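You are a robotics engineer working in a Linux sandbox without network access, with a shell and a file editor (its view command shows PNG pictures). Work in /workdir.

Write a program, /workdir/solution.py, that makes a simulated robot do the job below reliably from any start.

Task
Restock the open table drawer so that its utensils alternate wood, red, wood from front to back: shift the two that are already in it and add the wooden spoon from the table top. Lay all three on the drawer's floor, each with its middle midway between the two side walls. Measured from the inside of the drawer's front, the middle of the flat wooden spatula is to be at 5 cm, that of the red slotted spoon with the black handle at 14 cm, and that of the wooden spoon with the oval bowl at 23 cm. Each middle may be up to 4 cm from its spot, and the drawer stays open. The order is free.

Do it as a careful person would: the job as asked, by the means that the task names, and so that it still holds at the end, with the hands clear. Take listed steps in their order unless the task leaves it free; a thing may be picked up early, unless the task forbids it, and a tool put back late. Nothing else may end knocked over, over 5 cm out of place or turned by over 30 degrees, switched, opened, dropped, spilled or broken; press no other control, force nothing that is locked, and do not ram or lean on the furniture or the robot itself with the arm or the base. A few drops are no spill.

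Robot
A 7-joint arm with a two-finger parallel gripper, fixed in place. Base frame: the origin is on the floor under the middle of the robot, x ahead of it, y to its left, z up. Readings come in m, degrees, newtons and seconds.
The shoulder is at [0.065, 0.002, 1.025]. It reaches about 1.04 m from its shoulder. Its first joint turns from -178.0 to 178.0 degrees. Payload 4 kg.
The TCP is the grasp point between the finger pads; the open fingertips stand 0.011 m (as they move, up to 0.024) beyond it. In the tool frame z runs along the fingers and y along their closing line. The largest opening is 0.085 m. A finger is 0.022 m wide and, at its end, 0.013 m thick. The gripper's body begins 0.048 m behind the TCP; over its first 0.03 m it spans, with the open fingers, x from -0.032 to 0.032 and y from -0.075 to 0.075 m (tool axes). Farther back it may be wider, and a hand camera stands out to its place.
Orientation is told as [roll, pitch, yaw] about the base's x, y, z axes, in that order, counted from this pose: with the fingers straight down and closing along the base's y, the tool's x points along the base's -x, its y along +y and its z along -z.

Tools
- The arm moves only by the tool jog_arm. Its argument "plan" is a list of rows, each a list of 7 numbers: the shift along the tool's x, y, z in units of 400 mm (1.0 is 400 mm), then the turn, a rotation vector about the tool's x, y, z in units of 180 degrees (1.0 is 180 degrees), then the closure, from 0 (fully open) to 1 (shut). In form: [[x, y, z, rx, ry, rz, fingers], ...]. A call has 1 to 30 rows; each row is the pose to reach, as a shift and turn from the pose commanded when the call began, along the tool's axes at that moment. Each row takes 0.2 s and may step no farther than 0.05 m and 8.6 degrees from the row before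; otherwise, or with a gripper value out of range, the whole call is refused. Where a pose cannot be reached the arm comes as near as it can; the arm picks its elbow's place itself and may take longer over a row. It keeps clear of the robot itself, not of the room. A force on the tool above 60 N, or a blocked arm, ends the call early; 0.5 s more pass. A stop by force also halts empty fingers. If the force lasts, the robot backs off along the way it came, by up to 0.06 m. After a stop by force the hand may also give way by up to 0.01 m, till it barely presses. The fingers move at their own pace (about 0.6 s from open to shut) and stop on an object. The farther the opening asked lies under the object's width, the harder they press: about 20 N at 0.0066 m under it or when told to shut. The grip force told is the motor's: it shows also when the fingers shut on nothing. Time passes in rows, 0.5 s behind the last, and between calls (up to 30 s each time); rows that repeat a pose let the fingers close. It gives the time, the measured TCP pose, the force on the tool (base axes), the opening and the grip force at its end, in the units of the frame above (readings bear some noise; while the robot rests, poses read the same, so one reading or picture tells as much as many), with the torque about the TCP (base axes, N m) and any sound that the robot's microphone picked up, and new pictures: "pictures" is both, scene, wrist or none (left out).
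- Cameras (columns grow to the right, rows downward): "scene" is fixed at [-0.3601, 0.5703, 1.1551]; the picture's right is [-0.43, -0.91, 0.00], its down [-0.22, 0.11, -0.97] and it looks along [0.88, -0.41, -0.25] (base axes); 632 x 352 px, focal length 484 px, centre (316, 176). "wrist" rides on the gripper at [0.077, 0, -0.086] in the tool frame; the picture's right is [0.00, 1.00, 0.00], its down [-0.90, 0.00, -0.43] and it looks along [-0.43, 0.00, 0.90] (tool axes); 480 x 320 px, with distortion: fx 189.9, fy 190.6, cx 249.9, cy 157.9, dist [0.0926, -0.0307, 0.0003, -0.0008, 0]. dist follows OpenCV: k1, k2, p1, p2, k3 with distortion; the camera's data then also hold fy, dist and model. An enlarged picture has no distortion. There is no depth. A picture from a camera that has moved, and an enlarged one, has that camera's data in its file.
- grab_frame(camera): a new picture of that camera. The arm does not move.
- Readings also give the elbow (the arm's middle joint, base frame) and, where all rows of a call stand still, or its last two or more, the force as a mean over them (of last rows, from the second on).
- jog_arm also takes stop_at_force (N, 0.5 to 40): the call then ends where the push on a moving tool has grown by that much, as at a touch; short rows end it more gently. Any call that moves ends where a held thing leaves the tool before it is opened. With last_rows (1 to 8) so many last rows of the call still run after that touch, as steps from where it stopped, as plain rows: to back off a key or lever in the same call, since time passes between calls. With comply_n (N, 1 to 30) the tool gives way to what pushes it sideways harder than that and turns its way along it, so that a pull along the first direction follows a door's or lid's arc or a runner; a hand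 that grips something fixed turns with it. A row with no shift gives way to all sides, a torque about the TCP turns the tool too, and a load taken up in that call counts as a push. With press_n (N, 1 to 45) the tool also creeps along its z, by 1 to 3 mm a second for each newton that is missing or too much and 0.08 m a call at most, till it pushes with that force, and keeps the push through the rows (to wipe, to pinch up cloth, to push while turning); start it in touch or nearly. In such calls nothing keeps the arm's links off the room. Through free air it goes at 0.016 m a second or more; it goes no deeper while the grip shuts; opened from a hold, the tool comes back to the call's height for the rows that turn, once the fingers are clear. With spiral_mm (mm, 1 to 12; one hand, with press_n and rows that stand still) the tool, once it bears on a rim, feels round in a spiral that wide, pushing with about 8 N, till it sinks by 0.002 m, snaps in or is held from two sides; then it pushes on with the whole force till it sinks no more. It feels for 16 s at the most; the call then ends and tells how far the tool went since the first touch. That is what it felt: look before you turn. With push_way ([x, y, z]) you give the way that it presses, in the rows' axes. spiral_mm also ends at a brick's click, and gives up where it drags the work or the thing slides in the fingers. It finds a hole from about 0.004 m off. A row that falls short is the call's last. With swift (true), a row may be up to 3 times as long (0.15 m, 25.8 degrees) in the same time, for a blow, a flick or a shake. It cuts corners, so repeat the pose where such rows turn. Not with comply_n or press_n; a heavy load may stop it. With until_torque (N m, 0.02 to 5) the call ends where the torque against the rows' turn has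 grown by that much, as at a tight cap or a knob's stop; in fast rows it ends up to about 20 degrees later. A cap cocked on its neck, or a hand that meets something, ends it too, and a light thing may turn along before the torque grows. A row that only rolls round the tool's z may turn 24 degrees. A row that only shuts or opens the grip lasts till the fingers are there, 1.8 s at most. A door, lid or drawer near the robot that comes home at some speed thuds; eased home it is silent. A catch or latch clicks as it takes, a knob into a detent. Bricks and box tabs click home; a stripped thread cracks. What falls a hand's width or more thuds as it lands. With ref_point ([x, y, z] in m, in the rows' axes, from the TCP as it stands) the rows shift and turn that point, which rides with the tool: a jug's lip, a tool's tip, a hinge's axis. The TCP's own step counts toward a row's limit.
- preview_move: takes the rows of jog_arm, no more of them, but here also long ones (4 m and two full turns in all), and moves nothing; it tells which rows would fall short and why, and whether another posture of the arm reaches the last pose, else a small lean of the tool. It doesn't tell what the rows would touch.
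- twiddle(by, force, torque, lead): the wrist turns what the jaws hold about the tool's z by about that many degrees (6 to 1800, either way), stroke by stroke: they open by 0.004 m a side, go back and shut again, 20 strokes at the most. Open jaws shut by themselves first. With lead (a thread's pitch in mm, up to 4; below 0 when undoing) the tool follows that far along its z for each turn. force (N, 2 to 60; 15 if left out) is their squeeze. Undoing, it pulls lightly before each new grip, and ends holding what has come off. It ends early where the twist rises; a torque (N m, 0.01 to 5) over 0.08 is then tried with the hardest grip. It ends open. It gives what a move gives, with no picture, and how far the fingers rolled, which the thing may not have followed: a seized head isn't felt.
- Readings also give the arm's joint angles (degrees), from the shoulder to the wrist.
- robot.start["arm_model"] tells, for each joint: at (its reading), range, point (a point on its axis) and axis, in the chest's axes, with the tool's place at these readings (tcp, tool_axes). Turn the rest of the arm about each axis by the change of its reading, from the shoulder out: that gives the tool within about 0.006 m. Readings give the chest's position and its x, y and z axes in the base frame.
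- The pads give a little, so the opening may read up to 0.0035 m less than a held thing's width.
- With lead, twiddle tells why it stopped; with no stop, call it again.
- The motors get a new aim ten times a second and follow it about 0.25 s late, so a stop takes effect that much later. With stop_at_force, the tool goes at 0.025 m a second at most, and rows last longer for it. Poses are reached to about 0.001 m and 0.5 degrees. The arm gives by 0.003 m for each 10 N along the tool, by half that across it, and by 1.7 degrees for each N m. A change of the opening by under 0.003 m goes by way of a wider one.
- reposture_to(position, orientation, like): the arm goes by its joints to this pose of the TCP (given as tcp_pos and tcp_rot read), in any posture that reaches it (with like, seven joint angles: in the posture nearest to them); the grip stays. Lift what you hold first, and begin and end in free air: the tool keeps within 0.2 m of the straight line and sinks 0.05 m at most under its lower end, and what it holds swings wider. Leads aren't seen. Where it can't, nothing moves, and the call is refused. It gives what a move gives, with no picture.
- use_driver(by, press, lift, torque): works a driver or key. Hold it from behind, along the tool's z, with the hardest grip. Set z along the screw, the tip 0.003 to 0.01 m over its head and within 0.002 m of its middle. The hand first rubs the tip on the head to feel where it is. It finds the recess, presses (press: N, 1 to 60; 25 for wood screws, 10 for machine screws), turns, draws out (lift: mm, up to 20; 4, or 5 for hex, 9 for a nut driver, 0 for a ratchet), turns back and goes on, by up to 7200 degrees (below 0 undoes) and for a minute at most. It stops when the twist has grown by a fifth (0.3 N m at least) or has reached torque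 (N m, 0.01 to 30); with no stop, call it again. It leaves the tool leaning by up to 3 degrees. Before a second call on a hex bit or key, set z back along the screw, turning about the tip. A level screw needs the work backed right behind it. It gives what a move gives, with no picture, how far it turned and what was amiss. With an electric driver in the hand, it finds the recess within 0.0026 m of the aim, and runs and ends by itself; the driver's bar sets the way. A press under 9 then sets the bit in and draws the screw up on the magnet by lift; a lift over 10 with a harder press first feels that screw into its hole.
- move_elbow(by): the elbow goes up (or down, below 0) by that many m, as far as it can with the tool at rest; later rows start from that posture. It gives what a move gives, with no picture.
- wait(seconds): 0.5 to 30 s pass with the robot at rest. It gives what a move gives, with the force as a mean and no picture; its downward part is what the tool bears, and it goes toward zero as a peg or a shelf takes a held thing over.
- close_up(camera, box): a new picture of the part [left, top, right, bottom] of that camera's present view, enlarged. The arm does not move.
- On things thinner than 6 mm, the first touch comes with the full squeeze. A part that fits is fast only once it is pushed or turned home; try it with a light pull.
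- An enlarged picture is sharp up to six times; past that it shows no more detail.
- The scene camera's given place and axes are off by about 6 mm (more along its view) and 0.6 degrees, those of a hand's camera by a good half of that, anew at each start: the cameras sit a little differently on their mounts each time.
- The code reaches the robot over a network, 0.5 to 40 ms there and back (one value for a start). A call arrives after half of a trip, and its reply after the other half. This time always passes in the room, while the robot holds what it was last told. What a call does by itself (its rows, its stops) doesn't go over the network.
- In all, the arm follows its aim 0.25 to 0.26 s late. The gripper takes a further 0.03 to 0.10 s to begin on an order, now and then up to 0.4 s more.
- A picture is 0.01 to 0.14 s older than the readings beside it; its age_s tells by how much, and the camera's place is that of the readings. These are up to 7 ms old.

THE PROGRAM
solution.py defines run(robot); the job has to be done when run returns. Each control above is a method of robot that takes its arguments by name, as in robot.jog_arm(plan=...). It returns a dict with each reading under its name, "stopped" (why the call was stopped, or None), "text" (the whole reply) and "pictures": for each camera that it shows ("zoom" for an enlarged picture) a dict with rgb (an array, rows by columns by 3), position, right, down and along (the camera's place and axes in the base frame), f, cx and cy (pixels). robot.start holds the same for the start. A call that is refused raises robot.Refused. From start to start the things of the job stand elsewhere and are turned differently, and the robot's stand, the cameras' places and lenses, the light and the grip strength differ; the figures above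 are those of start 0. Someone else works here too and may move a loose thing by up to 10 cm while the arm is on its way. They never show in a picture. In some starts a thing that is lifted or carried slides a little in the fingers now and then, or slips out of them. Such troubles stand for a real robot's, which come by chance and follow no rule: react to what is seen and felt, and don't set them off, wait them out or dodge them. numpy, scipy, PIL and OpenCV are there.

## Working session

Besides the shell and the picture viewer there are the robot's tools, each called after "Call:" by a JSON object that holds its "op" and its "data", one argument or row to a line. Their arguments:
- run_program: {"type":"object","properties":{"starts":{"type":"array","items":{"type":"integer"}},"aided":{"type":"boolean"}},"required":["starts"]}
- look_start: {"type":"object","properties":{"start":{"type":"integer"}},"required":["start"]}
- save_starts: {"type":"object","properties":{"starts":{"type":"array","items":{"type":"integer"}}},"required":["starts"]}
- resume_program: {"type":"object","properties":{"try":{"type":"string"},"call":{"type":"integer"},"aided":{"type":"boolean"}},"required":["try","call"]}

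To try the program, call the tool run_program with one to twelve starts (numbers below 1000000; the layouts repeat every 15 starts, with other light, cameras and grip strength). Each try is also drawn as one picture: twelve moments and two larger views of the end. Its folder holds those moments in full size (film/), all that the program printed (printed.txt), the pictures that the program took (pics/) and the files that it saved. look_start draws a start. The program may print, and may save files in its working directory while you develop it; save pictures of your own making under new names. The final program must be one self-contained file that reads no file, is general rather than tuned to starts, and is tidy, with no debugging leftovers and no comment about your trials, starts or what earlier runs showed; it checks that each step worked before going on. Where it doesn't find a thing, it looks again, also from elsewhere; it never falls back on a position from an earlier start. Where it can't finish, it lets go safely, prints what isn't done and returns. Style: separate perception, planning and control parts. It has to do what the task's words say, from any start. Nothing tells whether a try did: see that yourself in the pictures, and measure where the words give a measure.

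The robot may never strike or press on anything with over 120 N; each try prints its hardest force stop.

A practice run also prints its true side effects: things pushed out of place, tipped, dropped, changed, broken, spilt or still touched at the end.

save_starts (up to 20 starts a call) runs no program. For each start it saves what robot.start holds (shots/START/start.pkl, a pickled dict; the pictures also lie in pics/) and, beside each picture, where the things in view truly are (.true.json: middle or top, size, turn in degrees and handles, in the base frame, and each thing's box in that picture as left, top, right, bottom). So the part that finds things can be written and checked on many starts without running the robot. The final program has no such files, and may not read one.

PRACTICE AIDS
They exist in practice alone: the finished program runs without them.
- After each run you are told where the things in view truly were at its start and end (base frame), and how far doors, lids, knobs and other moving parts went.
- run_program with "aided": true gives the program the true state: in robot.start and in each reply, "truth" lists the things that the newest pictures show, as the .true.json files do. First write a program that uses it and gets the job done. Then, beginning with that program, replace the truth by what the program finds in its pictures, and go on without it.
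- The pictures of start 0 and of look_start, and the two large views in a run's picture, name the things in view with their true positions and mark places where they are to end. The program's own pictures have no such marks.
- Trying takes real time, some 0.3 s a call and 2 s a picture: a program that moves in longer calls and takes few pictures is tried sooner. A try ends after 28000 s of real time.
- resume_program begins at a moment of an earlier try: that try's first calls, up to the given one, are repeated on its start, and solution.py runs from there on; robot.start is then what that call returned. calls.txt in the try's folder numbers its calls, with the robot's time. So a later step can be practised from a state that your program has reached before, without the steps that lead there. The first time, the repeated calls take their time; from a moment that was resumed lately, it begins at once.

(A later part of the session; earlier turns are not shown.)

```bash
cd /workdir && cat parts/1_models.py parts/2a_view.py parts/2b_drawer.py
```

```text
"""Restock the open drawer: spatula, slotted spoon and wooden spoon from front to back.

The program finds the drawer, then repeats "look, choose a step, do it" until its pictures
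show all three utensils in place. A step either carries a utensil to its spot or, where the
hand has no room to grasp it, first rakes it into the open with the fingertips.

Parts: models, geometry, perception, planning, control, the job.

Unless said otherwise, places are in the drawer's frame, in metres. Its origin lies on the
room's floor under the middle of the inside of the drawer's front; x runs into the table,
y to the left and z up. Angles are in degrees, poses are 4 x 4 matrices.
"""
import functools
import itertools
from dataclasses import dataclass, replace

import cv2
import numpy as np
from scipy.ndimage import map_coordinates
from scipy.optimize import least_squares, minimize
from scipy.spatial.transform import Rotation

# ======================================================================================
# Models: the shapes of the furniture, the utensils and the hand
# ======================================================================================

HALF_WIDTH, DEPTH, WALL = 0.225, 0.40, 0.012        # the drawer's inside and its walls
FLOOR_Z, RIM_Z = 0.754, 0.845
PANEL_X, PANEL_HALF, PANEL_Z = -0.031, 0.249, (0.735, 0.859)    # the drawer's face
BEVEL = 0.0015                                      # what rounded corners take off an outline
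TABLE_Z = (0.864, 0.900)                            # under and upper side of the table top
EDGE_X = 0.285                                      # the table's edge, the drawer drawn out
BOARD = 0.011                                       # what a chopping board adds to the table

ALLOWED_ERROR = 0.04                                # from a utensil's middle to its spot


@dataclass(frozen=True, eq=False)
class Kind:
    """A utensil. Stations run along it from its middle towards its head."""
    name: str
    spot: float         # where its middle belongs, from the inside of the drawer's front
    profile: tuple      # (station, half width, height of the outline over the support)
    neck: float         # the station where the head begins
    thick: tuple        # the height of the top of the handle and of the head
    balance: float      # the station of the centre of mass
    grips: tuple        # stations fit for the fingers, the best first
    wooden: bool

    def half_width(self, station):
        return np.interp(station, *np.array(self.profile).T[:2])

    def height(self, station):
        return np.interp(station, *np.array(self.profile).T[::2])

    def top(self, station):
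        return self.thick[int(station > self.neck)]

    @property
    def half_length(self):
        return self.profile[-1][0]

    def rim(self):
        """Points round it, in its own frame."""
        stations = np.linspace(-self.half_length, self.half_length, 61)
        return np.vstack([np.column_stack([stations, side * self.half_width(stations), self.height(stations)])
                          for side in (-1, 1)])


def oval(start, end, half_width, height):
    """The profile of an oval bowl, from just past its neck to its tip."""
    return tuple(((start + end) / 2 - (end - start) / 2 * np.cos(a), half_width * np.sin(a), height)
                 for a in np.radians(np.arange(30, 181, 10)))


SPATULA = Kind(
    "wooden spatula", 0.05,
    ((-0.1485, 0.0, 0.006), (-0.146, 0.0055, 0.006), (-0.140, 0.0085, 0.006),
     (-0.125, 0.0085, 0.006), (-0.113, 0.0057, 0.006), (0.074, 0.0052, 0.006),
     (0.079, 0.007, 0.006), (0.089, 0.017, 0.006), (0.099, 0.0255, 0.006),
     (0.107, 0.0283, 0.006), (0.144, 0.0283, 0.006), (0.147, 0.02, 0.006), (0.1485, 0.0, 0.006)),
    neck=0.074, thick=(0.011, 0.011), balance=0.015,
    grips=(0.01, -0.02, 0.04, -0.05, -0.08), wooden=True)
SLOTTED = Kind(
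    "red slotted spoon", 0.14,
    ((-0.162, 0.0, 0.009), (-0.158, 0.008, 0.009), (-0.150, 0.012, 0.009), (-0.12, 0.0125, 0.009),
     (-0.08, 0.011, 0.010), (-0.042, 0.009, 0.011), (-0.040, 0.005, 0.011), (0.066, 0.005, 0.014))
    + oval(0.066, 0.162, 0.033, 0.019),
    neck=0.066, thick=(0.018, 0.023), balance=-0.025,
    grips=(-0.06, -0.08, -0.015, 0.01, -0.105, 0.035), wooden=False)
SPOON = Kind(
    "wooden spoon", 0.23,
    ((-0.1495, 0.0, 0.006), (-0.147, 0.005, 0.006), (-0.141, 0.007, 0.006), (0.068, 0.0062, 0.009))
    + oval(0.067, 0.1495, 0.0248, 0.013),
    neck=0.068, thick=(0.014, 0.016), balance=0.01,
    grips=(0.01, -0.015, 0.035, -0.04, -0.07), wooden=True)
KINDS = (SPATULA, SLOTTED, SPOON)

MAX_OPENING, FINGER_HALF, FINGER_THICK = 0.085, 0.011, 0.013
SHOULDER = np.array([0.06, 0.0, 1.025])             # base frame
UPPER_ARM, FOREARM = 0.421, 0.314
WRIST_BACK = 0.31                                   # from the TCP back to the wrist
WRIST_REACH = 0.722                                 # from the shoulder to the wrist, at most
JOINT_LIMITS = np.array([170, 120, 170, 140, 170, 113, 168])
HAND_BOXES = (                                      # tool frame: low corner, high corner
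    ((-0.016, -0.075, -0.094), (0.016, 0.075, -0.035)),     # outer finger links
    ((-0.032, -0.040, -0.100), (0.032, 0.040, -0.048)),     # body
    ((-0.054, -0.018, -0.120), (-0.030, 0.018, -0.082)),    # connector
    ((0.064, -0.015, -0.116), (0.094, 0.015, -0.083)),      # camera
    ((0.030, -0.015, -0.122), (0.099, 0.015, -0.098)),      # its bracket
    ((0.035, -0.048, -0.162), (0.079, 0.048, -0.139)))      # housing on the last link
HAND_CYLINDERS = ((0.040, -0.20, -0.098), (0.050, -0.36, -0.20))    # radius, from z, to z


def tip_reach(opening):
    """How far the fingertips stand beyond the TCP; they swing on 57 mm links."""
    return 0.024 - 0.057 + np.sqrt(0.057 ** 2 - (opening / 2 - 0.005) ** 2)


def finger_boxes(opening):
    tip, inner = tip_reach(opening), opening / 2
    boxes = [((-0.020, -inner - 0.032, tip - 0.075), (0.020, inner + 0.032, tip - 0.044))]
    for low, high in ((inner, inner + FINGER_THICK), (-inner - FINGER_THICK, -inner)):
        boxes.append(((-FINGER_HALF, low, tip - 0.044), (FINGER_HALF, high, tip)))
    return boxes


@dataclass(frozen=True)
class Drawer:
    """The drawer's frame in the base frame, and the x of the table's edge over it."""
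    pose: np.ndarray
    edge: float


@dataclass(frozen=True)
class Lying:
    """A utensil at rest: its middle, the heading of its head and the height of its support."""
    kind: Kind
    x: float
    y: float
    yaw: float
    z: float

    @property
    def pose(self):
        return pose_of((self.x, self.y, self.z), turn(UP, self.yaw))

    @property
    def axis(self):
        return heading(self.yaw)

    @property
    def in_drawer(self):
        return self.z < RIM_Z

    @property
    def error(self):
        """The distance from its middle to its spot."""
        return float(np.hypot(self.x - self.kind.spot, self.y)) if self.in_drawer else np.inf

    @property
    def skew(self):
        """Its angle to a line straight across the drawer."""
        return abs(wrap(self.yaw - 90, 180))

    @property
    def footprint(self):
        """Points round it, just over its support."""
        return transform(self.pose, self.kind.rim * (1, 1, 0) + 0.002 * UP)

    def at(self, station):
        """The point of the support under a station."""
        return np.array([self.x, self.y, self.z]) + station * self.axis

    def is_like(self, other):
        """Whether the other is the same utensil in the same place, as far as pictures can tell."""
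        return (self.kind is other.kind and np.linalg.norm(self.at(0) - other.at(0)) < 0.005
                and abs(wrap(self.yaw - other.yaw)) < 3)


# ======================================================================================
# Geometry
# ======================================================================================

UP = np.array([0.0, 0.0, 1.0])


def unit(vector):
    return np.asarray(vector, float) / np.linalg.norm(vector)


def wrap(angle, period=360.0):
    return (angle + period / 2) % period - period / 2


def heading(yaw):
    return np.array([np.cos(np.radians(yaw)), np.sin(np.radians(yaw)), 0.0])


def bearing(vector):
    return float(np.degrees(np.arctan2(vector[1], vector[0])))


def turn(axis, angle):
    return Rotation.from_rotvec(unit(axis) * angle, degrees=True).as_matrix()


def pose_of(position, rotation=None):
    pose = np.eye(4)
    pose[:3, 3] = position
    if rotation is not None:
        pose[:3, :3] = rotation
    return pose


def shifted(pose, shift):
    return pose_of(pose[:3, 3] + shift, pose[:3, :3])


def at_height(pose, z):
    return shifted(pose, (z - pose[2, 3]) * UP)


def transform(pose, points):
    return np.asarray(points) @ pose[:3, :3].T + pose[:3, 3]


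def pointing_down(tool_x):
    """The tool's axes with the fingers straight down and its x along a level direction."""
    return np.column_stack([tool_x, np.cross(-UP, tool_x), -UP])


def difference(a, b):
    """The shift and the rotation vector that lead from pose a to pose b, along a's axes."""
    step = np.linalg.inv(a) @ b
    return step[:3, 3], Rotation.from_matrix(step[:3, :3]).as_rotvec(degrees=True)


def between(a, b, share):
    shift, spin = difference(a, b)
    return a @ pose_of(shift * share, Rotation.from_rotvec(spin * share, degrees=True).as_matrix())


def subdivide(path, length, angle):
    """The path's poses after the first, with more put between them to keep the steps small."""
    poses = []
    for a, b in zip(path, path[1:]):
        shift, spin = difference(a, b)
        count = max(1, int(np.ceil(max(np.linalg.norm(shift) / length, np.linalg.norm(spin) / angle))))
        poses += [between(a, b, (i + 1) / count) for i in range(count)]
    return poses


def line_points(a, b, spacing):
    return np.linspace(a, b, max(2, int(np.ceil(np.linalg.norm(np.subtract(b, a)) / spacing)) + 1))


def box_edge_points(low, high, spacing=0.007):
    corners = [np.array(c) for c in itertools.product(*zip(low, high))]
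    return np.vstack([line_points(a, b, spacing) for a, b in itertools.combinations(corners, 2)
                      if np.count_nonzero(a != b) == 1])


class Boxes:
    """Solid boxes, each given by its own frame, its low corner and its high corner."""

    def __init__(self, boxes):
        self.boxes = [(np.linalg.inv(frame), np.add(low, high) / 2, np.subtract(high, low) / 2)
                      for frame, low, high in boxes]

    @classmethod
    def furniture(cls, edge):
        side, back = HALF_WIDTH + WALL, DEPTH + WALL
        boxes = [((edge, -2, TABLE_Z[0]), (2, 2, TABLE_Z[1])),
                 ((-WALL, HALF_WIDTH, FLOOR_Z), (back, side, RIM_Z)),
                 ((-WALL, -side, FLOOR_Z), (back, -HALF_WIDTH, RIM_Z)),
                 ((-WALL, -side, FLOOR_Z), (0, side, RIM_Z)),
                 ((DEPTH, -side, FLOOR_Z), (back, side, RIM_Z)),
                 ((PANEL_X, -PANEL_HALF, PANEL_Z[0]), (-WALL, PANEL_HALF, PANEL_Z[1]))]
        return cls([(np.eye(4), low, high) for low, high in boxes])

    @classmethod
    def utensils(cls, items):
        boxes = []
        for item in items:
            kind = item.kind
            cuts = (-kind.half_length, -0.04, kind.neck, kind.half_length)
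            for a, b in zip(cuts, cuts[1:]):
                half = kind.half_width(np.linspace(a, b, 20)).max()
                boxes.append((item.pose, (a, -half, -0.01), (b, half, kind.top(b))))
        return cls(boxes)

    @classmethod
    def hand(cls, tool, opening):
        """What the hand's camera has in front of it: the fingers, their links and the body."""
        tip, inner = tip_reach(opening), opening / 2
        links = [((-0.02, min(a, b), -0.094), (0.02, max(a, b), tip - 0.044))
                 for a, b in ((inner, 0.075), (-inner, -0.075))]
        body = ((-0.032, -0.075, -0.1), (0.032, 0.075, -0.064))
        return cls([(tool, low, high) for low, high in (*finger_boxes(opening)[1:], *links, body)])

    def distance(self, points):
        """The least distance to the points; it is negative if one of them is inside a box."""
        least = np.inf
        for into, middle, half in self.boxes:
            out = np.abs(transform(into, points) - middle) - half
            inside = np.minimum(out.max(axis=1), 0)
            least = min(least, (np.linalg.norm(np.maximum(out, 0), axis=1) + inside).min())
        return least

    def hide(self, points, eye, grown=0.0):
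        """Which of the points lie behind a box for an eye, the boxes grown on all sides."""
        hidden = np.zeros(points.shape[:-1], bool)
        for into, middle, half in self.boxes:
            start = transform(into, eye) - middle
            ray = np.moveaxis((points - eye) @ into[:3, :3].T, -1, 0) + 1e-12
            enter, leave = 0.0, 1.0
            for s, r, h in zip(start, ray, half + grown):
                enter = np.maximum(enter, -s / r - h / np.abs(r))
                leave = np.minimum(leave, -s / r + h / np.abs(r))
            hidden |= enter < leave
        return hidden


# ======================================================================================
# Perception: pictures and shape matching
# ======================================================================================

@dataclass(frozen=True)
class View:
    """A picture with the pose of its camera and, for the hand's camera, that of the tool."""
    picture: dict
    camera: np.ndarray
    tool: np.ndarray = None
    opening: float = MAX_OPENING

    @classmethod
    def of(cls, picture, *hand):
        axes = np.column_stack([picture["right"], picture["down"], picture["along"]])
        return cls(picture, pose_of(picture["position"], axes), *hand)

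    def seen_from(self, frame, correction=np.eye(4)):
        """The same view in another frame, with the camera corrected in its own axes."""
        into = np.linalg.inv(frame)
        return replace(self, camera=into @ self.camera @ correction,
                       tool=None if self.tool is None else into @ self.tool)

    @property
    def eye(self):
        return self.camera[:3, 3]

    @property
    def size(self):
        return np.array(self.picture["rgb"].shape[1::-1])

    @property
    def colours(self):
        return np.float32(self.picture["rgb"])

    def project(self, points):
        """The (column, row) of each point; points far out of sight come out of the picture."""
        lens = self.picture
        x, y, z = np.moveaxis((points - self.eye) @ self.camera[:3, :3], -1, 0)
        z = np.maximum(z, np.hypot(x, y) / 1.8 + 1e-6)
        x, y = x / z, y / z
        if lens.get("dist") is not None:
            k1, k2, p1, p2, k3 = lens["dist"]
            r = x * x + y * y
            gain = 1 + k1 * r + k2 * r ** 2 + k3 * r ** 3
            x, y = (x * gain + 2 * p1 * x * y + p2 * (r + 2 * x * x),
                    y * gain + 2 * p2 * x * y + p1 * (r + 2 * y * y))
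        return np.stack([lens["cx"] + lens["f"] * x, lens["cy"] + lens.get("fy", lens["f"]) * y], axis=-1)

    def sees(self, points):
        """Which points are in the picture and not behind the hand."""
        pixels = self.project(points)
        seen = ((pixels > 2) & (pixels < self.size - 2)).all(axis=-1)
        seen &= (points - self.eye) @ self.camera[:3, 2] > 0
        if self.tool is not None:
            seen &= ~Boxes.hand(self.tool, self.opening).hide(points, self.eye, 0.003)
        return seen


def sample(image, pixels):
    """An image's values at a two-dimensional array of (column, row) places."""
    return cv2.remap(image, np.float32(pixels - 0.5), None, cv2.INTER_LINEAR, borderMode=cv2.BORDER_REPLICATE)


def blur(image, sigma):
    return cv2.GaussianBlur(image, (0, 0), sigma)


class Grid:
    """Square cells over a level rectangle."""

    def __init__(self, low, high, cell):
        self.low, self.cell = np.array(low[:2], float), cell
        self.xy = np.stack(np.meshgrid(*(np.arange(a, b, cell) for a, b in zip(low[:2], high)), indexing="ij"), -1)
        self.shape = self.xy.shape[:2]

    def at(self, z):
        return np.dstack([self.xy, np.full(self.shape, z)])


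@dataclass
class Cue:
    """What pictures say for points of a shape: a map over a grid for each of a circle of directions."""
    weight: float
    maps: np.ndarray                # values from -1 to 1, and 0 where nothing is seen
    points: np.ndarray              # in the shape's own frame
    directions: np.ndarray = 0.0    # those of the shape's outline at the points

    def placed(self, yaw, cell):
        """The points' offsets in cells, and the map that holds for each, with the shape turned."""
        count = len(self.maps)
        which = np.rint((self.directions + yaw) / 360 * count).astype(int) % count
        return self.points[:, :2] @ turn(UP, yaw)[:2, :2].T / cell, np.broadcast_to(which, len(self.points))

    def score(self, grid, x, y, yaw):
        offsets, which = self.placed(yaw, grid.cell)
        cells = offsets + ((x, y) - grid.low) / grid.cell
        return self.weight * map_coordinates(self.maps, [which, *cells.T], order=1).mean()


def best_matches(cues, grid, yaws, count, apart):
    """The (x, y, yaw) at which a shape fits best, no two of them nearly the same."""
    rows, columns = grid.shape
    pad = int(max(np.linalg.norm(cue.points[:, :2], axis=1).max() for cue in cues) / grid.cell) + 2
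    padded = [np.pad(np.float32(cue.maps * cue.weight / len(cue.points)), ((0, 0), (pad, pad), (pad, pad)))
              for cue in cues]
    peaks = []
    for yaw in yaws:
        score = np.zeros(grid.shape, np.float32)
        for cue, maps in zip(cues, padded):
            offsets, which = cue.placed(yaw, grid.cell)
            for (i, j), k in zip(np.rint(offsets).astype(int) + pad, which):
                score += maps[k, i:i + rows, j:j + columns]
        tops = np.argwhere(score >= cv2.dilate(score, np.ones((7, 7))))
        peaks += [(score[i, j], *grid.xy[i, j], yaw) for i, j in tops[np.argsort(-score[tuple(tops.T)])[:count]]]
    best = []
    for _, x, y, yaw in sorted(peaks, reverse=True):
        if len(best) < count and all(np.hypot(x - b[0], y - b[1]) + 0.003 * abs(wrap(yaw - b[2])) > apart
                                     for b in best):
            best.append((x, y, yaw))
    return best


# ======================================================================================
# Perception: the drawer
# ======================================================================================

def woodiness(colours):
    """1 where a colour is that of wood, -1 where it is grey or the floor's dull brown."""
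    red, green, blue = np.moveaxis(blur(colours, 1.5), -1, 0)
    return np.clip(((green - blue) / (red + 8) - 0.17) / 0.05, -1, 1)


def line_maps(view, points, count=36):
    """How well the picture shows a line at each point of a grid, for each direction."""
    shades = blur(np.log(view.colours + 12), 1.0)
    down, right = np.gradient(shades, axis=(0, 1))
    tensor = np.dstack([(a * b).mean(axis=2) for a, b in ((right, right), (right, down), (down, down))])
    pixels = view.project(points)
    uu, uv, vv = np.moveaxis(sample(blur(tensor, 2.0), pixels), -1, 0)
    step_x, step_y = np.gradient(pixels, axis=(0, 1))
    seen, maps = view.sees(points), []
    for angle in np.arange(count // 2) * 2 * np.pi / count:
        u, v = np.moveaxis(np.cos(angle) * step_x + np.sin(angle) * step_y, -1, 0)
        along = (uu * u * u + 2 * uv * u * v + vv * v * v) / (u * u + v * v + 1e-12)
        maps.append(seen * np.maximum((uu + vv - 12 * along) / (uu + vv + 0.04 ** 2), 0))
    return np.float32(maps + maps)


def guess_drawers(views):
    """Where views (base frame) suggest an open drawer round the robot, the likeliest first."""
    grid = Grid((-1.2, -1.2), (1.2, 1.2), 0.01)
    side = HALF_WIDTH + WALL / 2

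    def lines(z, weight, *ends):
        points = [line_points(a, b, 0.025) for a, b in ends]
        directions = np.concatenate([[bearing(p[-1] - p[0])] * len(p) for p in points])
        maps = np.mean([line_maps(view, grid.at(z)) for view in views], axis=0)
        return Cue(weight, maps, np.vstack(points), directions)

    def wood(z, weight, *ends):
        points, plane = np.vstack([line_points(a, b, 0.05) for a, b in ends]), grid.at(z)
        maps = np.mean([view.sees(plane) * sample(woodiness(view.colours), view.project(plane))
                        for view in views], axis=0)
        return Cue(weight, maps[None], points)

    def sides(y):
        return [((0, s * y), (EDGE_X - 0.04, s * y)) for s in (-1, 1)]

    def across(x, half=PANEL_HALF):
        return (x, -half), (x, half)

    cues = [lines(RIM_Z, 1.5, *sides(side)),
            lines(PANEL_Z[1], 0.8, across((PANEL_X - WALL) / 2)),
            lines(TABLE_Z[1], 1.3, across(EDGE_X, 0.4)),
            wood(RIM_Z, 1.5, *sides(side - 0.03), across(0.01, side - 0.03)),
            wood(TABLE_Z[1], 0.7, across(EDGE_X + 0.02, 0.4)),
            wood(RIM_Z, -0.5, *sides(side + 0.04), across(PANEL_X - 0.04))]
    return [Drawer(pose_of((x, y, 0), turn(UP, yaw)), EDGE_X)
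            for x, y, yaw in best_matches(cues, grid, range(0, 360, 3), count=8, apart=0.1)]


def silhouettes(edge):
    """Short pieces of the outlines of the drawer and the table, as seen from over the drawer.

    Returns their middles and their level normals, which point away from the wood.
    """
    side = HALF_WIDTH + WALL - BEVEL
    lines = [((0.03, s * side, RIM_Z), (EDGE_X - 0.03, s * side, RIM_Z), (0, s, 0)) for s in (-1, 1)]
    lines += [((x, -0.22, z), (x, 0.22, z), (-1, 0, 0))
              for x, z in ((PANEL_X + BEVEL, PANEL_Z[1]), (edge, TABLE_Z[0]))]
    return (np.vstack([np.linspace(a, b, 10) for a, b, _ in lines]),
            np.repeat([normal for *_, normal in lines], 10, axis=0).astype(float))


def outline_steps(view, middles, normals, offsets):
    """How steeply the wood ends at each offset from each piece of an outline; 0 where unseen."""
    red, _, blue = np.moveaxis(np.log(blur(view.colours, 0.7) + 12), -1, 0)
    along = np.cross(UP, normals)[:, None, None] * np.linspace(-0.012, 0.012, 9)[:, None, None]
    points = middles[:, None, None] + along + normals[:, None, None] * offsets[:, None]
    warmth = sample(red - blue / 2, view.project(points).reshape(-1, len(offsets), 2))
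    steps = -np.gradient(warmth.reshape(points.shape[:3]).mean(axis=1), offsets, axis=1)
    return steps * view.sees(points).all(axis=1)


def align_drawer(view, drawer, reach):
    """The drawer's pose within `reach` of a guess at which its outlines fit a view best."""
    middles, normals = silhouettes(drawer.edge)
    offsets = np.arange(-2 * reach, 2 * reach, 0.001)
    steps = outline_steps(view.seen_from(drawer.pose), middles, normals, offsets)
    steps = sum(np.tanh(cv2.GaussianBlur(steps, (61, 1), sigma) * sigma / 200) for sigma in (3, 9))
    shifts, spins = np.arange(-reach, reach, 0.003), np.arange(-2 * reach, 2 * reach, 0.01)
    moves = np.stack(np.meshgrid(shifts, shifts, spins), -1).reshape(-1, 3)
    effects = np.column_stack([normals[:, :2], np.cross(middles, normals)[:, 2]])
    score = sum(np.interp(moves @ effect, offsets, step) for effect, step in zip(effects, steps))
    x, y, spin = moves[np.argmax(score)]
    return replace(drawer, pose=drawer.pose @ pose_of((x, y, 0), turn(UP, np.degrees(spin))))


def fit_drawer(views, drawer):
    """Fits the drawer's pose, and the error of the camera's mounting, to the hand's views.

    Returns the drawer, the camera's correction and the share of the worst outline that fits.
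    """
    def unpack(p):
        pose = drawer.pose @ pose_of((p[0], p[1], 0), turn(UP, np.degrees(p[2])))
        return Drawer(pose, drawer.edge + p[3]), pose_of(p[4:7], Rotation.from_rotvec(p[7:]).as_matrix())

    def find(view, p, window):
        """The ray, in the camera's axes, to where each piece shows, and whether it does."""
        guess, correction = unpack(p)
        view = view.seen_from(guess.pose, correction)
        middles, normals = silhouettes(guess.edge)
        offsets = np.arange(-window, window, 0.0005)
        steps = outline_steps(view, middles, normals, offsets)
        points = middles + normals * offsets[steps.argmax(axis=1), None]
        return (points - view.eye) @ view.camera[:3, :3], steps.max(axis=1) > 20, view.sees(middles)

    def misses(p, found):
        guess, correction = unpack(p)
        middles, normals = silhouettes(guess.edge)
        rows = []
        for view, (rays, clear, _) in zip(views, found):
            view = view.seen_from(guess.pose, correction)
            planes = np.cross(middles - view.eye, np.cross(UP, normals))
            planes /= np.linalg.norm(planes, axis=1, keepdims=True)
            rows.append(np.where(clear, (planes * (rays @ view.camera[:3, :3].T)).sum(axis=1), 0.01))
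        return np.array(rows)

    spread = np.array([1, 1, 1, 0.004] + [0.003] * 3 + [0.006] * 3)
    p = np.zeros(10)
    for window in (0.016, 0.008, 0.004):
        found = [find(view, p, window) for view in views]
        p = least_squares(lambda q: np.append(np.tanh(misses(q, found) / 0.003) * 2, q / spread), p).x
    fitting = (np.abs(misses(p, found)) < 0.002).reshape(len(views), 4, -1).sum(axis=(0, 2))
    seen = np.reshape([seen for *_, seen in found], (len(views), 4, -1)).sum(axis=(0, 2))
    return *unpack(p), (fitting / np.maximum(seen, 4)).min()
```

```bash
cd /workdir && cat parts/2c_utensils.py parts/3_planning.py
```

```text
# ======================================================================================
# Perception: the utensils
# ======================================================================================

BLACK_END = -0.041      # the station at which the slotted spoon's black handle ends
PALE_WOOD = 0.7         # log(red / blue) of a wooden utensil: between a white board's and the table's
CLEAR_IN_DRAWER = 0.42  # the least clearness at which a sighting counts, wood on wood
CLEAR_ON_TABLE = 0.7    # and among the many other edges on the table


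@dataclass
class Sighting:
    item: Lying
    score: float        # 1 for a whole outline that is as clear as can be
    seen: float         # the share of the outline that was in sight

    @property
    def clearness(self):
        return self.score / max(self.seen, 0.4)


def outline(kind):
    """Evenly spaced points counterclockwise round a utensil, and the outline's direction there."""
    half = np.array(kind.profile)[:, :2]
    ring = np.vstack([half * (1, -1), half[-2::-1]])
    length = np.append(0, np.cumsum(np.linalg.norm(np.diff(ring, axis=0), axis=1)))

    def at(distances):
        return np.column_stack([np.interp(distances % length[-1], length, part) for part in ring.T])

    distances = np.arange(0, length[-1], 0.006)
    return at(distances), np.array([bearing(step) for step in at(distances + 0.002) - at(distances - 0.002)])


class Layer:
    """A view laid out on a level grid, with the maps that tell utensils from what they lie on."""

    DIRECTIONS = np.arange(24) * 2 * np.pi / 24

    def __init__(self, view, grid, z, edge):
        points = grid.at(z)
        self.seen = view.sees(points) & ~Boxes.furniture(edge).hide(points, view.eye, 0.002)
        self.in_drawer, self.cell = z < RIM_Z, grid.cell
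        self.shades = np.log(sample(blur(view.colours, 0.6), view.project(points)) + 6)
        red, green, blue = np.moveaxis(self.shades, -1, 0)
        self.bright, self.vivid = red, red - blue
        self.ruddy = red - 1.5 * green + 0.5 * blue     # shadows hardly show in this mix
        self.red = np.clip((self.over_usual(self.ruddy) - 0.25) / 0.1, -1, 1) * self.seen
        self.black = np.clip((-self.over_usual(self.bright + self.vivid) - 0.8) / 0.25, -1, 1) * self.seen

    def usual(self, image):
        return np.median(image[..., self.seen]) if self.seen.any() else 0.0

    def over_usual(self, image):
        return image - self.usual(image)

    def slopes(self, image, sigma):
        """For each direction, the image's slope across it to the left, and along it."""
        dx, dy = np.gradient(blur(image, sigma), axis=(0, 1))
        cos, sin = (np.float32(f(self.DIRECTIONS)).reshape(-1, *[1] * image.ndim) for f in (np.cos, np.sin))
        return dy * cos - dx * sin, dx * cos + dy * sin

    def edges(self):
        """How clearly an edge runs in each direction."""
        across, along = ((slope ** 2).mean(axis=-1) for slope in self.slopes(self.shades, 0.5))
        return np.maximum((across - 3 * along) / (across + along + 0.025 ** 2), 0) * self.seen

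    def steps(self, image, sigma, least):
        """How clearly the image is higher on the left of each direction than on its right."""
        across, _ = self.slopes(image, sigma)
        return np.tanh(across / max(5 * self.usual(np.abs(across)), least)) * self.seen

    def outline_maps(self, kind):
        if not kind.wooden:
            return (self.edges() + self.steps(np.maximum(self.red, self.black), 1.0, 0.3)) / 2
        if not self.in_drawer:
            on_board = cv2.medianBlur(np.uint8(self.vivid < PALE_WOOD), int(0.09 / self.cell) | 1)
            return (self.edges() + self.steps(self.vivid, 0.7, 0.04) * np.where(on_board, 1, -1)) / 2
        maps = self.edges() + self.steps(self.ruddy, 1.0, 0.004) + self.steps(self.bright, 0.5, 0.04)
        return maps / 3 * (cv2.dilate(self.red, np.ones((5, 5))) < 0)


class Finder:
    """Finds one kind of utensil on a support, from views that are in the drawer's frame."""

    def __init__(self, kind, views, grid, support, edge):
        self.kind, self.grid, self.support = kind, grid, support
        self.cues, self.sights = [], []
        points, directions = outline(kind)
        for part in (points[:, 0] > kind.neck, points[:, 0] <= kind.neck):      # the head, the handle
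            layers = [Layer(view, grid, support + kind.height(points[part, 0]).mean(), edge) for view in views]
            maps = self.merged(layers, lambda layer: layer.outline_maps(kind))
            self.cues.append(Cue(0.5, maps, points[part], directions[part]))
            self.sights.append(Cue(0.5, self.merged(layers, lambda layer: [layer.seen]), points[part]))
        if support < RIM_Z:
            self.cues += self.colour_cues(self.merged(layers, lambda layer: [layer.red]),
                                          self.merged(layers, lambda layer: [layer.black]))

    @staticmethod
    def merged(layers, maps_of):
        """The mean of the maps of those layers that show a place."""
        count = np.sum([layer.seen for layer in layers], axis=0)
        return np.float32(np.sum([maps_of(layer) for layer in layers], axis=0) / np.maximum(count, 1))

    def colour_cues(self, red, black):
        """Penalties for the wrong colour along the utensil's middle line."""
        line = line_points((0.01 - self.kind.half_length, 0), (self.kind.half_length - 0.01, 0), 0.015)
        if self.kind.wooden:
            return [Cue(-0.5, np.maximum(np.maximum(red, black), 0), line)]
        return [Cue(0.25, np.minimum(black, 0), line[line[:, 0] < BLACK_END]),
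                Cue(0.25, np.minimum(red, 0), line[line[:, 0] > BLACK_END])]

    def sighting(self, x, y, yaw):
        score, seen = (sum(cue.score(self.grid, x, y, yaw) for cue in cues) for cues in (self.cues, self.sights))
        return Sighting(Lying(self.kind, x, y, wrap(yaw), self.support), score, seen)

    def refined(self, place):
        simplex = place + np.diag([0.002, 0.002, 1.0, 0.0])[:, :3]
        return minimize(lambda p: -self.sighting(*p).score, place, method="Nelder-Mead",
                        options=dict(initial_simplex=simplex, xatol=0.01, fatol=0.001)).x

    def find(self, count, clearness):
        """Those of the `count` best matches that are clear enough, the best first."""
        places = best_matches(self.cues, self.grid, range(0, 360, 2), count, apart=0.03)
        sightings = [self.sighting(*self.refined(place)) for place in places]
        return sorted((s for s in sightings if s.clearness > clearness), key=lambda s: -s.score)


def coincide(a, b):
    """Whether two utensils are placed on one and the same handle."""
    boxes = Boxes.utensils([b])
    return np.mean([boxes.distance(a.at(station)[None]) < 0.004 for station in np.linspace(-0.14, 0.14, 15)]) > 0.4


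def find_in_drawer(views, edge):
    """The sighting of each kind that views show in the drawer; no two claim the same thing."""
    grid = Grid((0.0, -HALF_WIDTH), (DEPTH, HALF_WIDTH), 0.002)
    options = [[None, *Finder(kind, views, grid, FLOOR_Z, edge).find(3, CLEAR_IN_DRAWER)] for kind in KINDS]
    choices = ([s for s in choice if s] for choice in itertools.product(*options))
    best = max((choice for choice in choices
                if not any(coincide(a.item, b.item) for a, b in itertools.combinations(choice, 2))),
               key=lambda choice: sum(s.score - 0.3 * s.seen for s in choice))
    return {s.item.kind: s for s in best}


def find_on_table(kind, view, edge):
    """The best sighting on the stretch of the table in front of the camera, or None."""
    grid = Grid((edge - 0.1, view.eye[1] - 0.55), (edge + 0.5, view.eye[1] + 0.55), 0.003)
    return next(iter(Finder(kind, [view], grid, TABLE_Z[1] + BOARD, edge).find(12, CLEAR_ON_TABLE)), None)


def is_still_there(item, view, edge):
    """Whether a view from close by shows a utensil where it is thought to lie."""
    finder = Finder(item.kind, [view], Grid(item.at(0) - 0.2, item.at(0) + 0.2, 0.002), item.z, edge)

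    def clearness(across, spin, along=0.0):
        x, y, _ = transform(item.pose, (0, across, 0)) + along * heading(item.yaw + spin)
        return finder.sighting(x, y, item.yaw + spin).clearness

    line = max(itertools.product(np.arange(-0.008, 0.0081, 0.001), range(-3, 4)), key=lambda p: clearness(*p))
    here, slid = (max(clearness(*line, sign * along) for along in shifts for sign in (-1, 1))
                  for shifts in (np.arange(0, 0.01, 0.002), np.arange(0.03, 0.11, 0.004)))
    return here > max(0.3, slid - 0.02)


# ======================================================================================
# Planning
# ======================================================================================

CLEAR_Z = 0.955         # with the TCP this high the fingertips clear the drawer and the table
FREE_Z = 1.06           # and from here up the arm may swing as it likes
MARGIN = 0.006          # kept between the hand and the furniture
HOVER = 0.05            # the hand stops this far over a grasp for a last look
GRASP_ROOMS = (0.028, 0.014)    # the fingers open this much wider than a handle to grasp it
RELEASE_ROOM = 0.012            # and this much to let it go


@functools.cache
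def finger_points(opening):
    return np.vstack([box_edge_points(*box) for box in finger_boxes(opening)])


def body_points():
    points = [box_edge_points(*box) for box in HAND_BOXES]
    for (radius, back, front), angle in itertools.product(HAND_CYLINDERS, range(0, 360, 30)):
        points.append(line_points(radius * heading(angle) + back * UP,
                                  radius * heading(angle) + front * UP, 0.015))
    return np.vstack(points)


BODY_POINTS = body_points()


def over(pose):
    """The pose raised till the fingertips clear the drawer, the table and a utensil on it."""
    return at_height(pose, max(CLEAR_Z, pose[2, 3] + HOVER))


@dataclass
class Transfer:
    """Grasp a utensil, carry it and lay it down."""
    item: Lying
    width: float            # of the handle at the grasp
    opening: float          # of the fingers on their way to it
    contact: np.ndarray     # the tool at the grasp
    carry: list             # from the lift to just over the place
    place: np.ndarray

    @property
    def path(self):
        return [over(self.contact), self.contact, *self.carry, self.place, over(self.place)]


@dataclass
class Rake:
    """Set the fingertips down behind a utensil, or on it, and pull it along."""
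    item: Lying
    opening: float
    way: np.ndarray     # the direction of the pull
    way_in: list        # from high up, against the pull, to just over the hook
    pull: list          # from the hook on, with the fingertips on the support

    @property
    def contact(self):
        return self.pull[0]

    @property
    def path(self):
        return [*self.way_in, *self.pull, self.way_in[0]]

    def way_out(self, pose):
        """From anywhere on the rake, back up along the way in."""
        ahead = [p for p in self.way_in[:0:-1] if (p[:3, 3] - pose[:3, 3]) @ self.way > 0.01]
        if not ahead:
            return [self.way_in[0]]
        return [at_height(pose, max(pose[2, 3], ahead[0][2, 3])), *ahead, self.way_in[0]]


class Planner:
    """Proposes moves for one utensil that keep clear of the furniture and of the others."""

    def __init__(self, drawer, item, others):
        self.item, self.kind, self.edge = item, item.kind, drawer.edge
        self.shoulder = transform(np.linalg.inv(drawer.pose), SHOULDER)
        self.furniture = Boxes.furniture(drawer.edge)
        self.others = Boxes.utensils(others)
        self.itself = Boxes.utensils([item])
        self.held_margin = min(0.0, self.furniture.distance(item.footprint) - 0.002)    # it may touch a wall now

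    def moves(self, depth):
        """Moves, the best first, that bring the utensil to a depth in the drawer or on its way there."""
        if self.has_room(depth):
            yield from itertools.islice(self.transfers(depth), 8)
            yield from itertools.islice(self.rakes(), 20)

    def is_clear(self, path, opening, support, held=None, margin=MARGIN):
        """Whether the arm reaches along the path, with room for the hand and what it holds."""
        hand = np.vstack([BODY_POINTS, finger_points(opening)])
        for pose in itertools.chain(path[:1], path[:0:-1], subdivide(path, 0.012, 5.0)):
            if not within_reach(pose, self.shoulder):
                return False
            points = transform(pose, hand)
            if (points[:len(BODY_POINTS), 2].min() < support + MARGIN
                    or self.furniture.distance(points) < margin or self.others.distance(points) < 0.002):
                return False
            if held is not None and self.furniture.distance(transform(pose, held)) < self.held_margin:
                return False
        return True

    # ---- carrying ----

    def grasp_pose(self, item, station, side, roll, pitch):
        """The tool, shut round the handle with its lowest corner on the support.

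        side is 1 with the camera towards the head; roll leans the hand about the handle
        and pitch along it.
        """
        axes = pointing_down(side * item.axis)
        axes = turn(item.axis, roll) @ turn(axes[:, 1], pitch) @ axes
        width = 2 * self.kind.half_width(station)
        tool = pose_of(item.at(station) + self.kind.height(station) * UP, axes)
        sunk = item.z - transform(tool, finger_points(width))[:, 2].min()
        return shifted(tool, axes[:, 2] * sunk / axes[2, 2])

    def held_points(self, grasp):
        """The utensil's rim in the frame of a tool that has grasped it."""
        return transform(np.linalg.inv(grasp) @ self.item.pose, self.kind.rim)

    def place_pose(self, depth, yaw, station, side, roll, pitch):
        """The tool at the release, or None. Near a wall it leans away and stays a little short."""
        opening = 2 * self.kind.half_width(station) + RELEASE_ROOM
        held = self.held_points(self.grasp_pose(self.item, station, side, roll, pitch))
        goals = {miss: Lying(self.kind, depth + miss, 0.0, yaw, FLOOR_Z) for miss in np.arange(-0.016, 0.017, 0.004)}
        free = [miss for miss, goal in goals.items() if self.others.distance(goal.footprint) > 0.004]
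        leans = [lean for lean in range(-20, 21, 5) if abs(lean - roll) <= 20]
        for miss, lean in sorted(itertools.product(free, leans), key=lambda c: abs(c[0]) / 0.004 + abs(c[1]) / 6):
            place = self.grasp_pose(goals[miss], station, side, lean, pitch)
            lowest = min(transform(place, finger_points(opening))[:, 2].min() - 0.001,
                         transform(place, held)[:, 2].min() - 0.004)
            place = shifted(place, (FLOOR_Z - lowest) * UP)
            if self.is_clear([place, over(place)], opening, FLOOR_Z):
                return place
        return None

    def has_room(self, depth):
        """Whether the hand could lay the utensil down at this depth, once it had it."""
        return any(self.place_pose(depth, yaw, self.kind.grips[0], side, 0, pitch) is not None
                   for pitch, yaw, side in itertools.product((0, 28, -28), (90, -90), (1, -1)))

    def transfers(self, depth):
        """Ways to lay the utensil across the drawer at the given depth."""
        item, kind = self.item, self.kind
        outward = item.axis @ unit(item.at(0) - self.shoulder)  # the wrist likes the camera outside
        choices = itertools.product(enumerate(kind.grips), (1, -1), (0, 5, -5, 10, -10), (0, 15, -15, 28, -28))
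        choices = sorted(choices, key=lambda c: c[0][0] - c[1] * outward + abs(c[2]) / 4 + abs(c[3]) / 10)
        for room, ((_, station), side, roll, pitch) in itertools.product(GRASP_ROOMS, choices):
            width = 2 * kind.half_width(station)
            grasp = self.grasp_pose(item, station, side, roll, pitch)
            if (not self.is_clear([grasp, over(grasp)], width + room, item.z)
                    or self.itself.distance(transform(grasp, BODY_POINTS)) < 0.004):
                continue
            for yaw in sorted((90, -90), key=lambda a: abs(wrap(a - item.yaw))):
                place = self.place_pose(depth, yaw, station, side, roll, pitch)
                for carry in self.carries(grasp, place) if place is not None else ():
                    if self.is_clear(carry + [place], width, FLOOR_Z, self.held_points(grasp)):
                        yield Transfer(item, width, width + room, grasp, carry, place)
                        break

    def carries(self, grasp, place):
        """Low paths from grasp to place that stay over the table and the drawer."""
        first, last = shifted(grasp, 0.035 * UP), shifted(place, 0.03 * UP)
        if not self.item.in_drawer:
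            height = max(first[2, 3] + 0.01, CLEAR_Z + 0.02)
            for lane in (self.edge + 0.11, self.edge + 0.06):
                yield [at_height(first, height), pose_of((min(lane, first[0, 3]), first[1, 3], height), first[:3, :3]),
                       pose_of((lane, last[1, 3], height), last[:3, :3]), at_height(last, height), last]
            return
        yield [first, last]
        for turning_place in (between(first, last, 0.5)[:3, 3], (0.17, 0.0, first[2, 3])):
            yield [first, pose_of(turning_place, first[:3, :3]), pose_of(turning_place, last[:3, :3]), last]

    # ---- raking ----

    @staticmethod
    def rake_pose(tip, way, lean, side, opening):
        """The tool leaning along `way` with the leading edge of its fingertips at `tip`."""
        axes = turn(np.cross(UP, way), lean) @ pointing_down(side * way)
        return pose_of(tip - axes @ (side * FINGER_HALF, 0, tip_reach(opening)), axes)

    def rakes(self):
        """Ways to pull the utensil to where it can be grasped."""
        item = self.item
        open_place = np.array([self.edge / 2, 0, 0]) if item.in_drawer else self.shoulder
        across = np.cross(UP, item.axis)
        across *= np.sign(across @ (open_place - item.at(self.kind.balance))) or 1.0
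        square = max((heading(a) for a in range(0, 360, 90)), key=lambda way: way @ across)
        ways = [square, across] if item.in_drawer else [across]
        for (station, opening, beyond), way in itertools.product(self.hooks(), ways):
            length = self.pull_length(station, way, open_place)
            if length:
                yield from self.rakes_from(station, opening, beyond, way, length)

    def hooks(self):
        """(station, opening, how far the fingertips go past the middle line), the surest first."""
        kind = self.kind
        stations = sorted(np.arange(-0.135, kind.neck - 0.015, 0.02), key=lambda s: abs(s - kind.balance))
        yield kind.balance, 0.055, kind.half_width(kind.balance - 0.04) + 0.016
        for room in (0.016, 0.008):
            yield from ((station, 0.0, kind.half_width(station) + room) for station in stations)
        head = (kind.neck + kind.half_length) / 2
        for beyond in (0.002, -0.008, 0.01 - kind.half_width(head)):
            yield head, 0.0, beyond
            yield from ((station, 0.0, beyond) for station in stations if kind.half_width(station) > -beyond)

    def pull_length(self, station, way, open_place):
        """How far to pull: into the open, short of the other utensils; 0 near the table's edge."""
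        item, kind = self.item, self.kind
        wanted = np.clip((open_place - item.at(station)) @ way - 0.025, 0.04, 0.13 if item.in_drawer else 0.09)
        gain = np.ones(len(kind.rim))
        if abs(station - kind.balance) > 0.02:      # it swings about its far end
            pivot = -np.sign(station - kind.balance) * (kind.half_length - 0.04)
            gain = np.maximum((kind.rim[:, 0] - pivot) / (station - pivot), 0)
        for length in np.arange(wanted, 0.025, -0.01):
            moved = item.footprint + length * gain[:, None] * way
            if self.others.distance(moved) > 0.012 if item.in_drawer else moved[:, 0].min() > self.edge + 0.04:
                return length
        return 0.03 if item.in_drawer else 0.0

    def rakes_from(self, station, opening, beyond, way, length):
        """The leans with which the hand has room for a pull from one hook, the most upright first."""
        item, kind = self.item, self.kind
        slant = abs(way @ item.axis)
        beyond = (beyond + slant * (opening / 2 + FINGER_THICK)) / np.sqrt(1 - slant ** 2)
        hook = item.at(station) - beyond * way
        stroke = (length + max(beyond, 0.0)) * way
        lift = (kind.top(station) + 0.007) * UP
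        on_top = lift * 0.4 * (beyond < kind.half_width(station))

        def is_clear(path):
            return self.is_clear(path, opening, item.z, margin=0.004)

        leans = [(1, a) for a in (15, 25, 35, 41, 45, 48, 51)] + [(-1, a) for a in (15, 30, 45, 55, 60, 64, 68)]
        for side, lean in leans:
            first = self.rake_pose(hook, way, lean, side, opening)
            if not is_clear([shifted(first, on_top), shifted(first, lift)]):
                continue
            for last_lean in sorted({min(lean, 20), min(lean, 35), lean}):
                pull = [self.rake_pose(hook + share * stroke, way, lean + eased * (last_lean - lean), side, opening)
                        for share, eased in ((0, 0), (0.25, 0.1), (0.5, 0.3), (1, 1))]
                way_in = [over(pull[-1]), *(shifted(pose, lift) for pose in pull[::-1])]
                if is_clear(way_in) and is_clear([shifted(pose, on_top) for pose in pull]):
                    yield Rake(item, opening, way, way_in, pull)
                    break


def moves_for(drawer, items, waiting):
    """Moves for the waiting utensils in turn and then, if spots are taken, for what lies in the way."""
    def planner(item):
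        return Planner(drawer, item, [other for other in items if other is not item])

    for item in waiting:
        yield from planner(item).moves(item.kind.spot)
    for item in (item for item in waiting if not planner(item).has_room(item.kind.spot)):
        spot = Boxes.utensils([Lying(item.kind, item.kind.spot, 0.0, yaw, FLOOR_Z) for yaw in (90, -90)])
        for other in items:
            if other is not item and spot.distance(other.footprint) < 0.025:
                depths = [depth for depth in other.kind.spot + 0.03 * np.array([0, 1, -1, 2, -2, 3, -3, 4, -4, 5, -5])
                          if 0.04 < depth < drawer.edge - 0.04 and abs(depth - item.kind.spot) > 0.08]
                for depth in depths:
                    yield from planner(other).moves(depth)


# ---- the arm as a whole ----

def within_reach(pose, shoulder, spare=0.0):
    return np.linalg.norm(transform(pose, (0, 0, -WRIST_BACK)) - shoulder) < WRIST_REACH - spare


def viewpoint(mount, eye, target, right):
    """The tool pose that puts the hand's camera at `eye`, with `target` in sight over the fingers."""
    def frame(sight, across):
        third = unit(np.cross(sight, across))
        return np.column_stack([sight, np.cross(third, sight), third])

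    sight = unit(mount[:3, 2] - 0.17 * mount[:3, 1])
    axes = frame(unit(np.subtract(target, eye)), right) @ frame(sight, mount[:3, 0]).T
    return pose_of(eye - axes @ mount[:3, 3], axes)


def staging(pose):
    """A pose (base frame) in free air over the given one, drawn in as far as the arm's reach needs."""
    pose = at_height(pose, max(FREE_Z, pose[2, 3]))
    reach = transform(pose, (0, 0, -WRIST_BACK)) - SHOULDER
    excess = np.hypot(*reach[:2]) - np.sqrt(max((WRIST_REACH - 0.03) ** 2 - reach[2] ** 2, 0.01))
    return shifted(pose, -max(excess, 0.0) * heading(bearing(reach)))


def euler_zyz(axes):
    return np.degrees([np.arctan2(axes[1, 2], axes[0, 2]), np.arccos(np.clip(axes[2, 2], -1, 1)),
                       np.arctan2(axes[2, 1], -axes[2, 0])])


def posture(pose, swivel):
    """Joint angles for a tool pose (base frame), the elbow swung out of the upright plane."""
    reach = transform(pose, (0, 0, -WRIST_BACK)) - SHOULDER
    span = np.clip(np.linalg.norm(reach), UPPER_ARM - FOREARM + 0.001, UPPER_ARM + FOREARM - 0.001)
    raised = np.degrees(np.arccos((UPPER_ARM ** 2 + span ** 2 - FOREARM ** 2) / (2 * UPPER_ARM * span)))
    bend = np.degrees(np.arccos((span ** 2 - UPPER_ARM ** 2 - FOREARM ** 2) / (2 * UPPER_ARM * FOREARM)))
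    hinge = turn(reach, swivel) @ unit(np.cross(UP, reach))
    along = turn(hinge, -raised) @ unit(reach)
    upper = np.column_stack([np.cross(hinge, along), hinge, along])
    j1, j2, j3 = euler_zyz(upper)
    if abs(j3) > 90:
        j1, j2, j3 = wrap(j1 + 180), -j2, wrap(j3 + 180)
    j5, j6, j7 = euler_zyz((turn(hinge, bend) @ upper).T @ pose[:3, :3])
    return np.array([j1, j2, -j3, bend, -j5, j6, wrap(180 - j7)])


def first_postures(path):
    """Postures at the start of a path (base frame) from which no joint runs into its end."""
    poses = path[:1] + subdivide(path, 0.06, 15.0)
    for swivel in (0, 15, -15, 30, -30, 45, -45):
        joints = np.unwrap([posture(pose, swivel) for pose in poses], period=360, axis=0)
        if (np.abs(joints[:, 3:]) < JOINT_LIMITS[3:]).all():
            yield joints[0]
```

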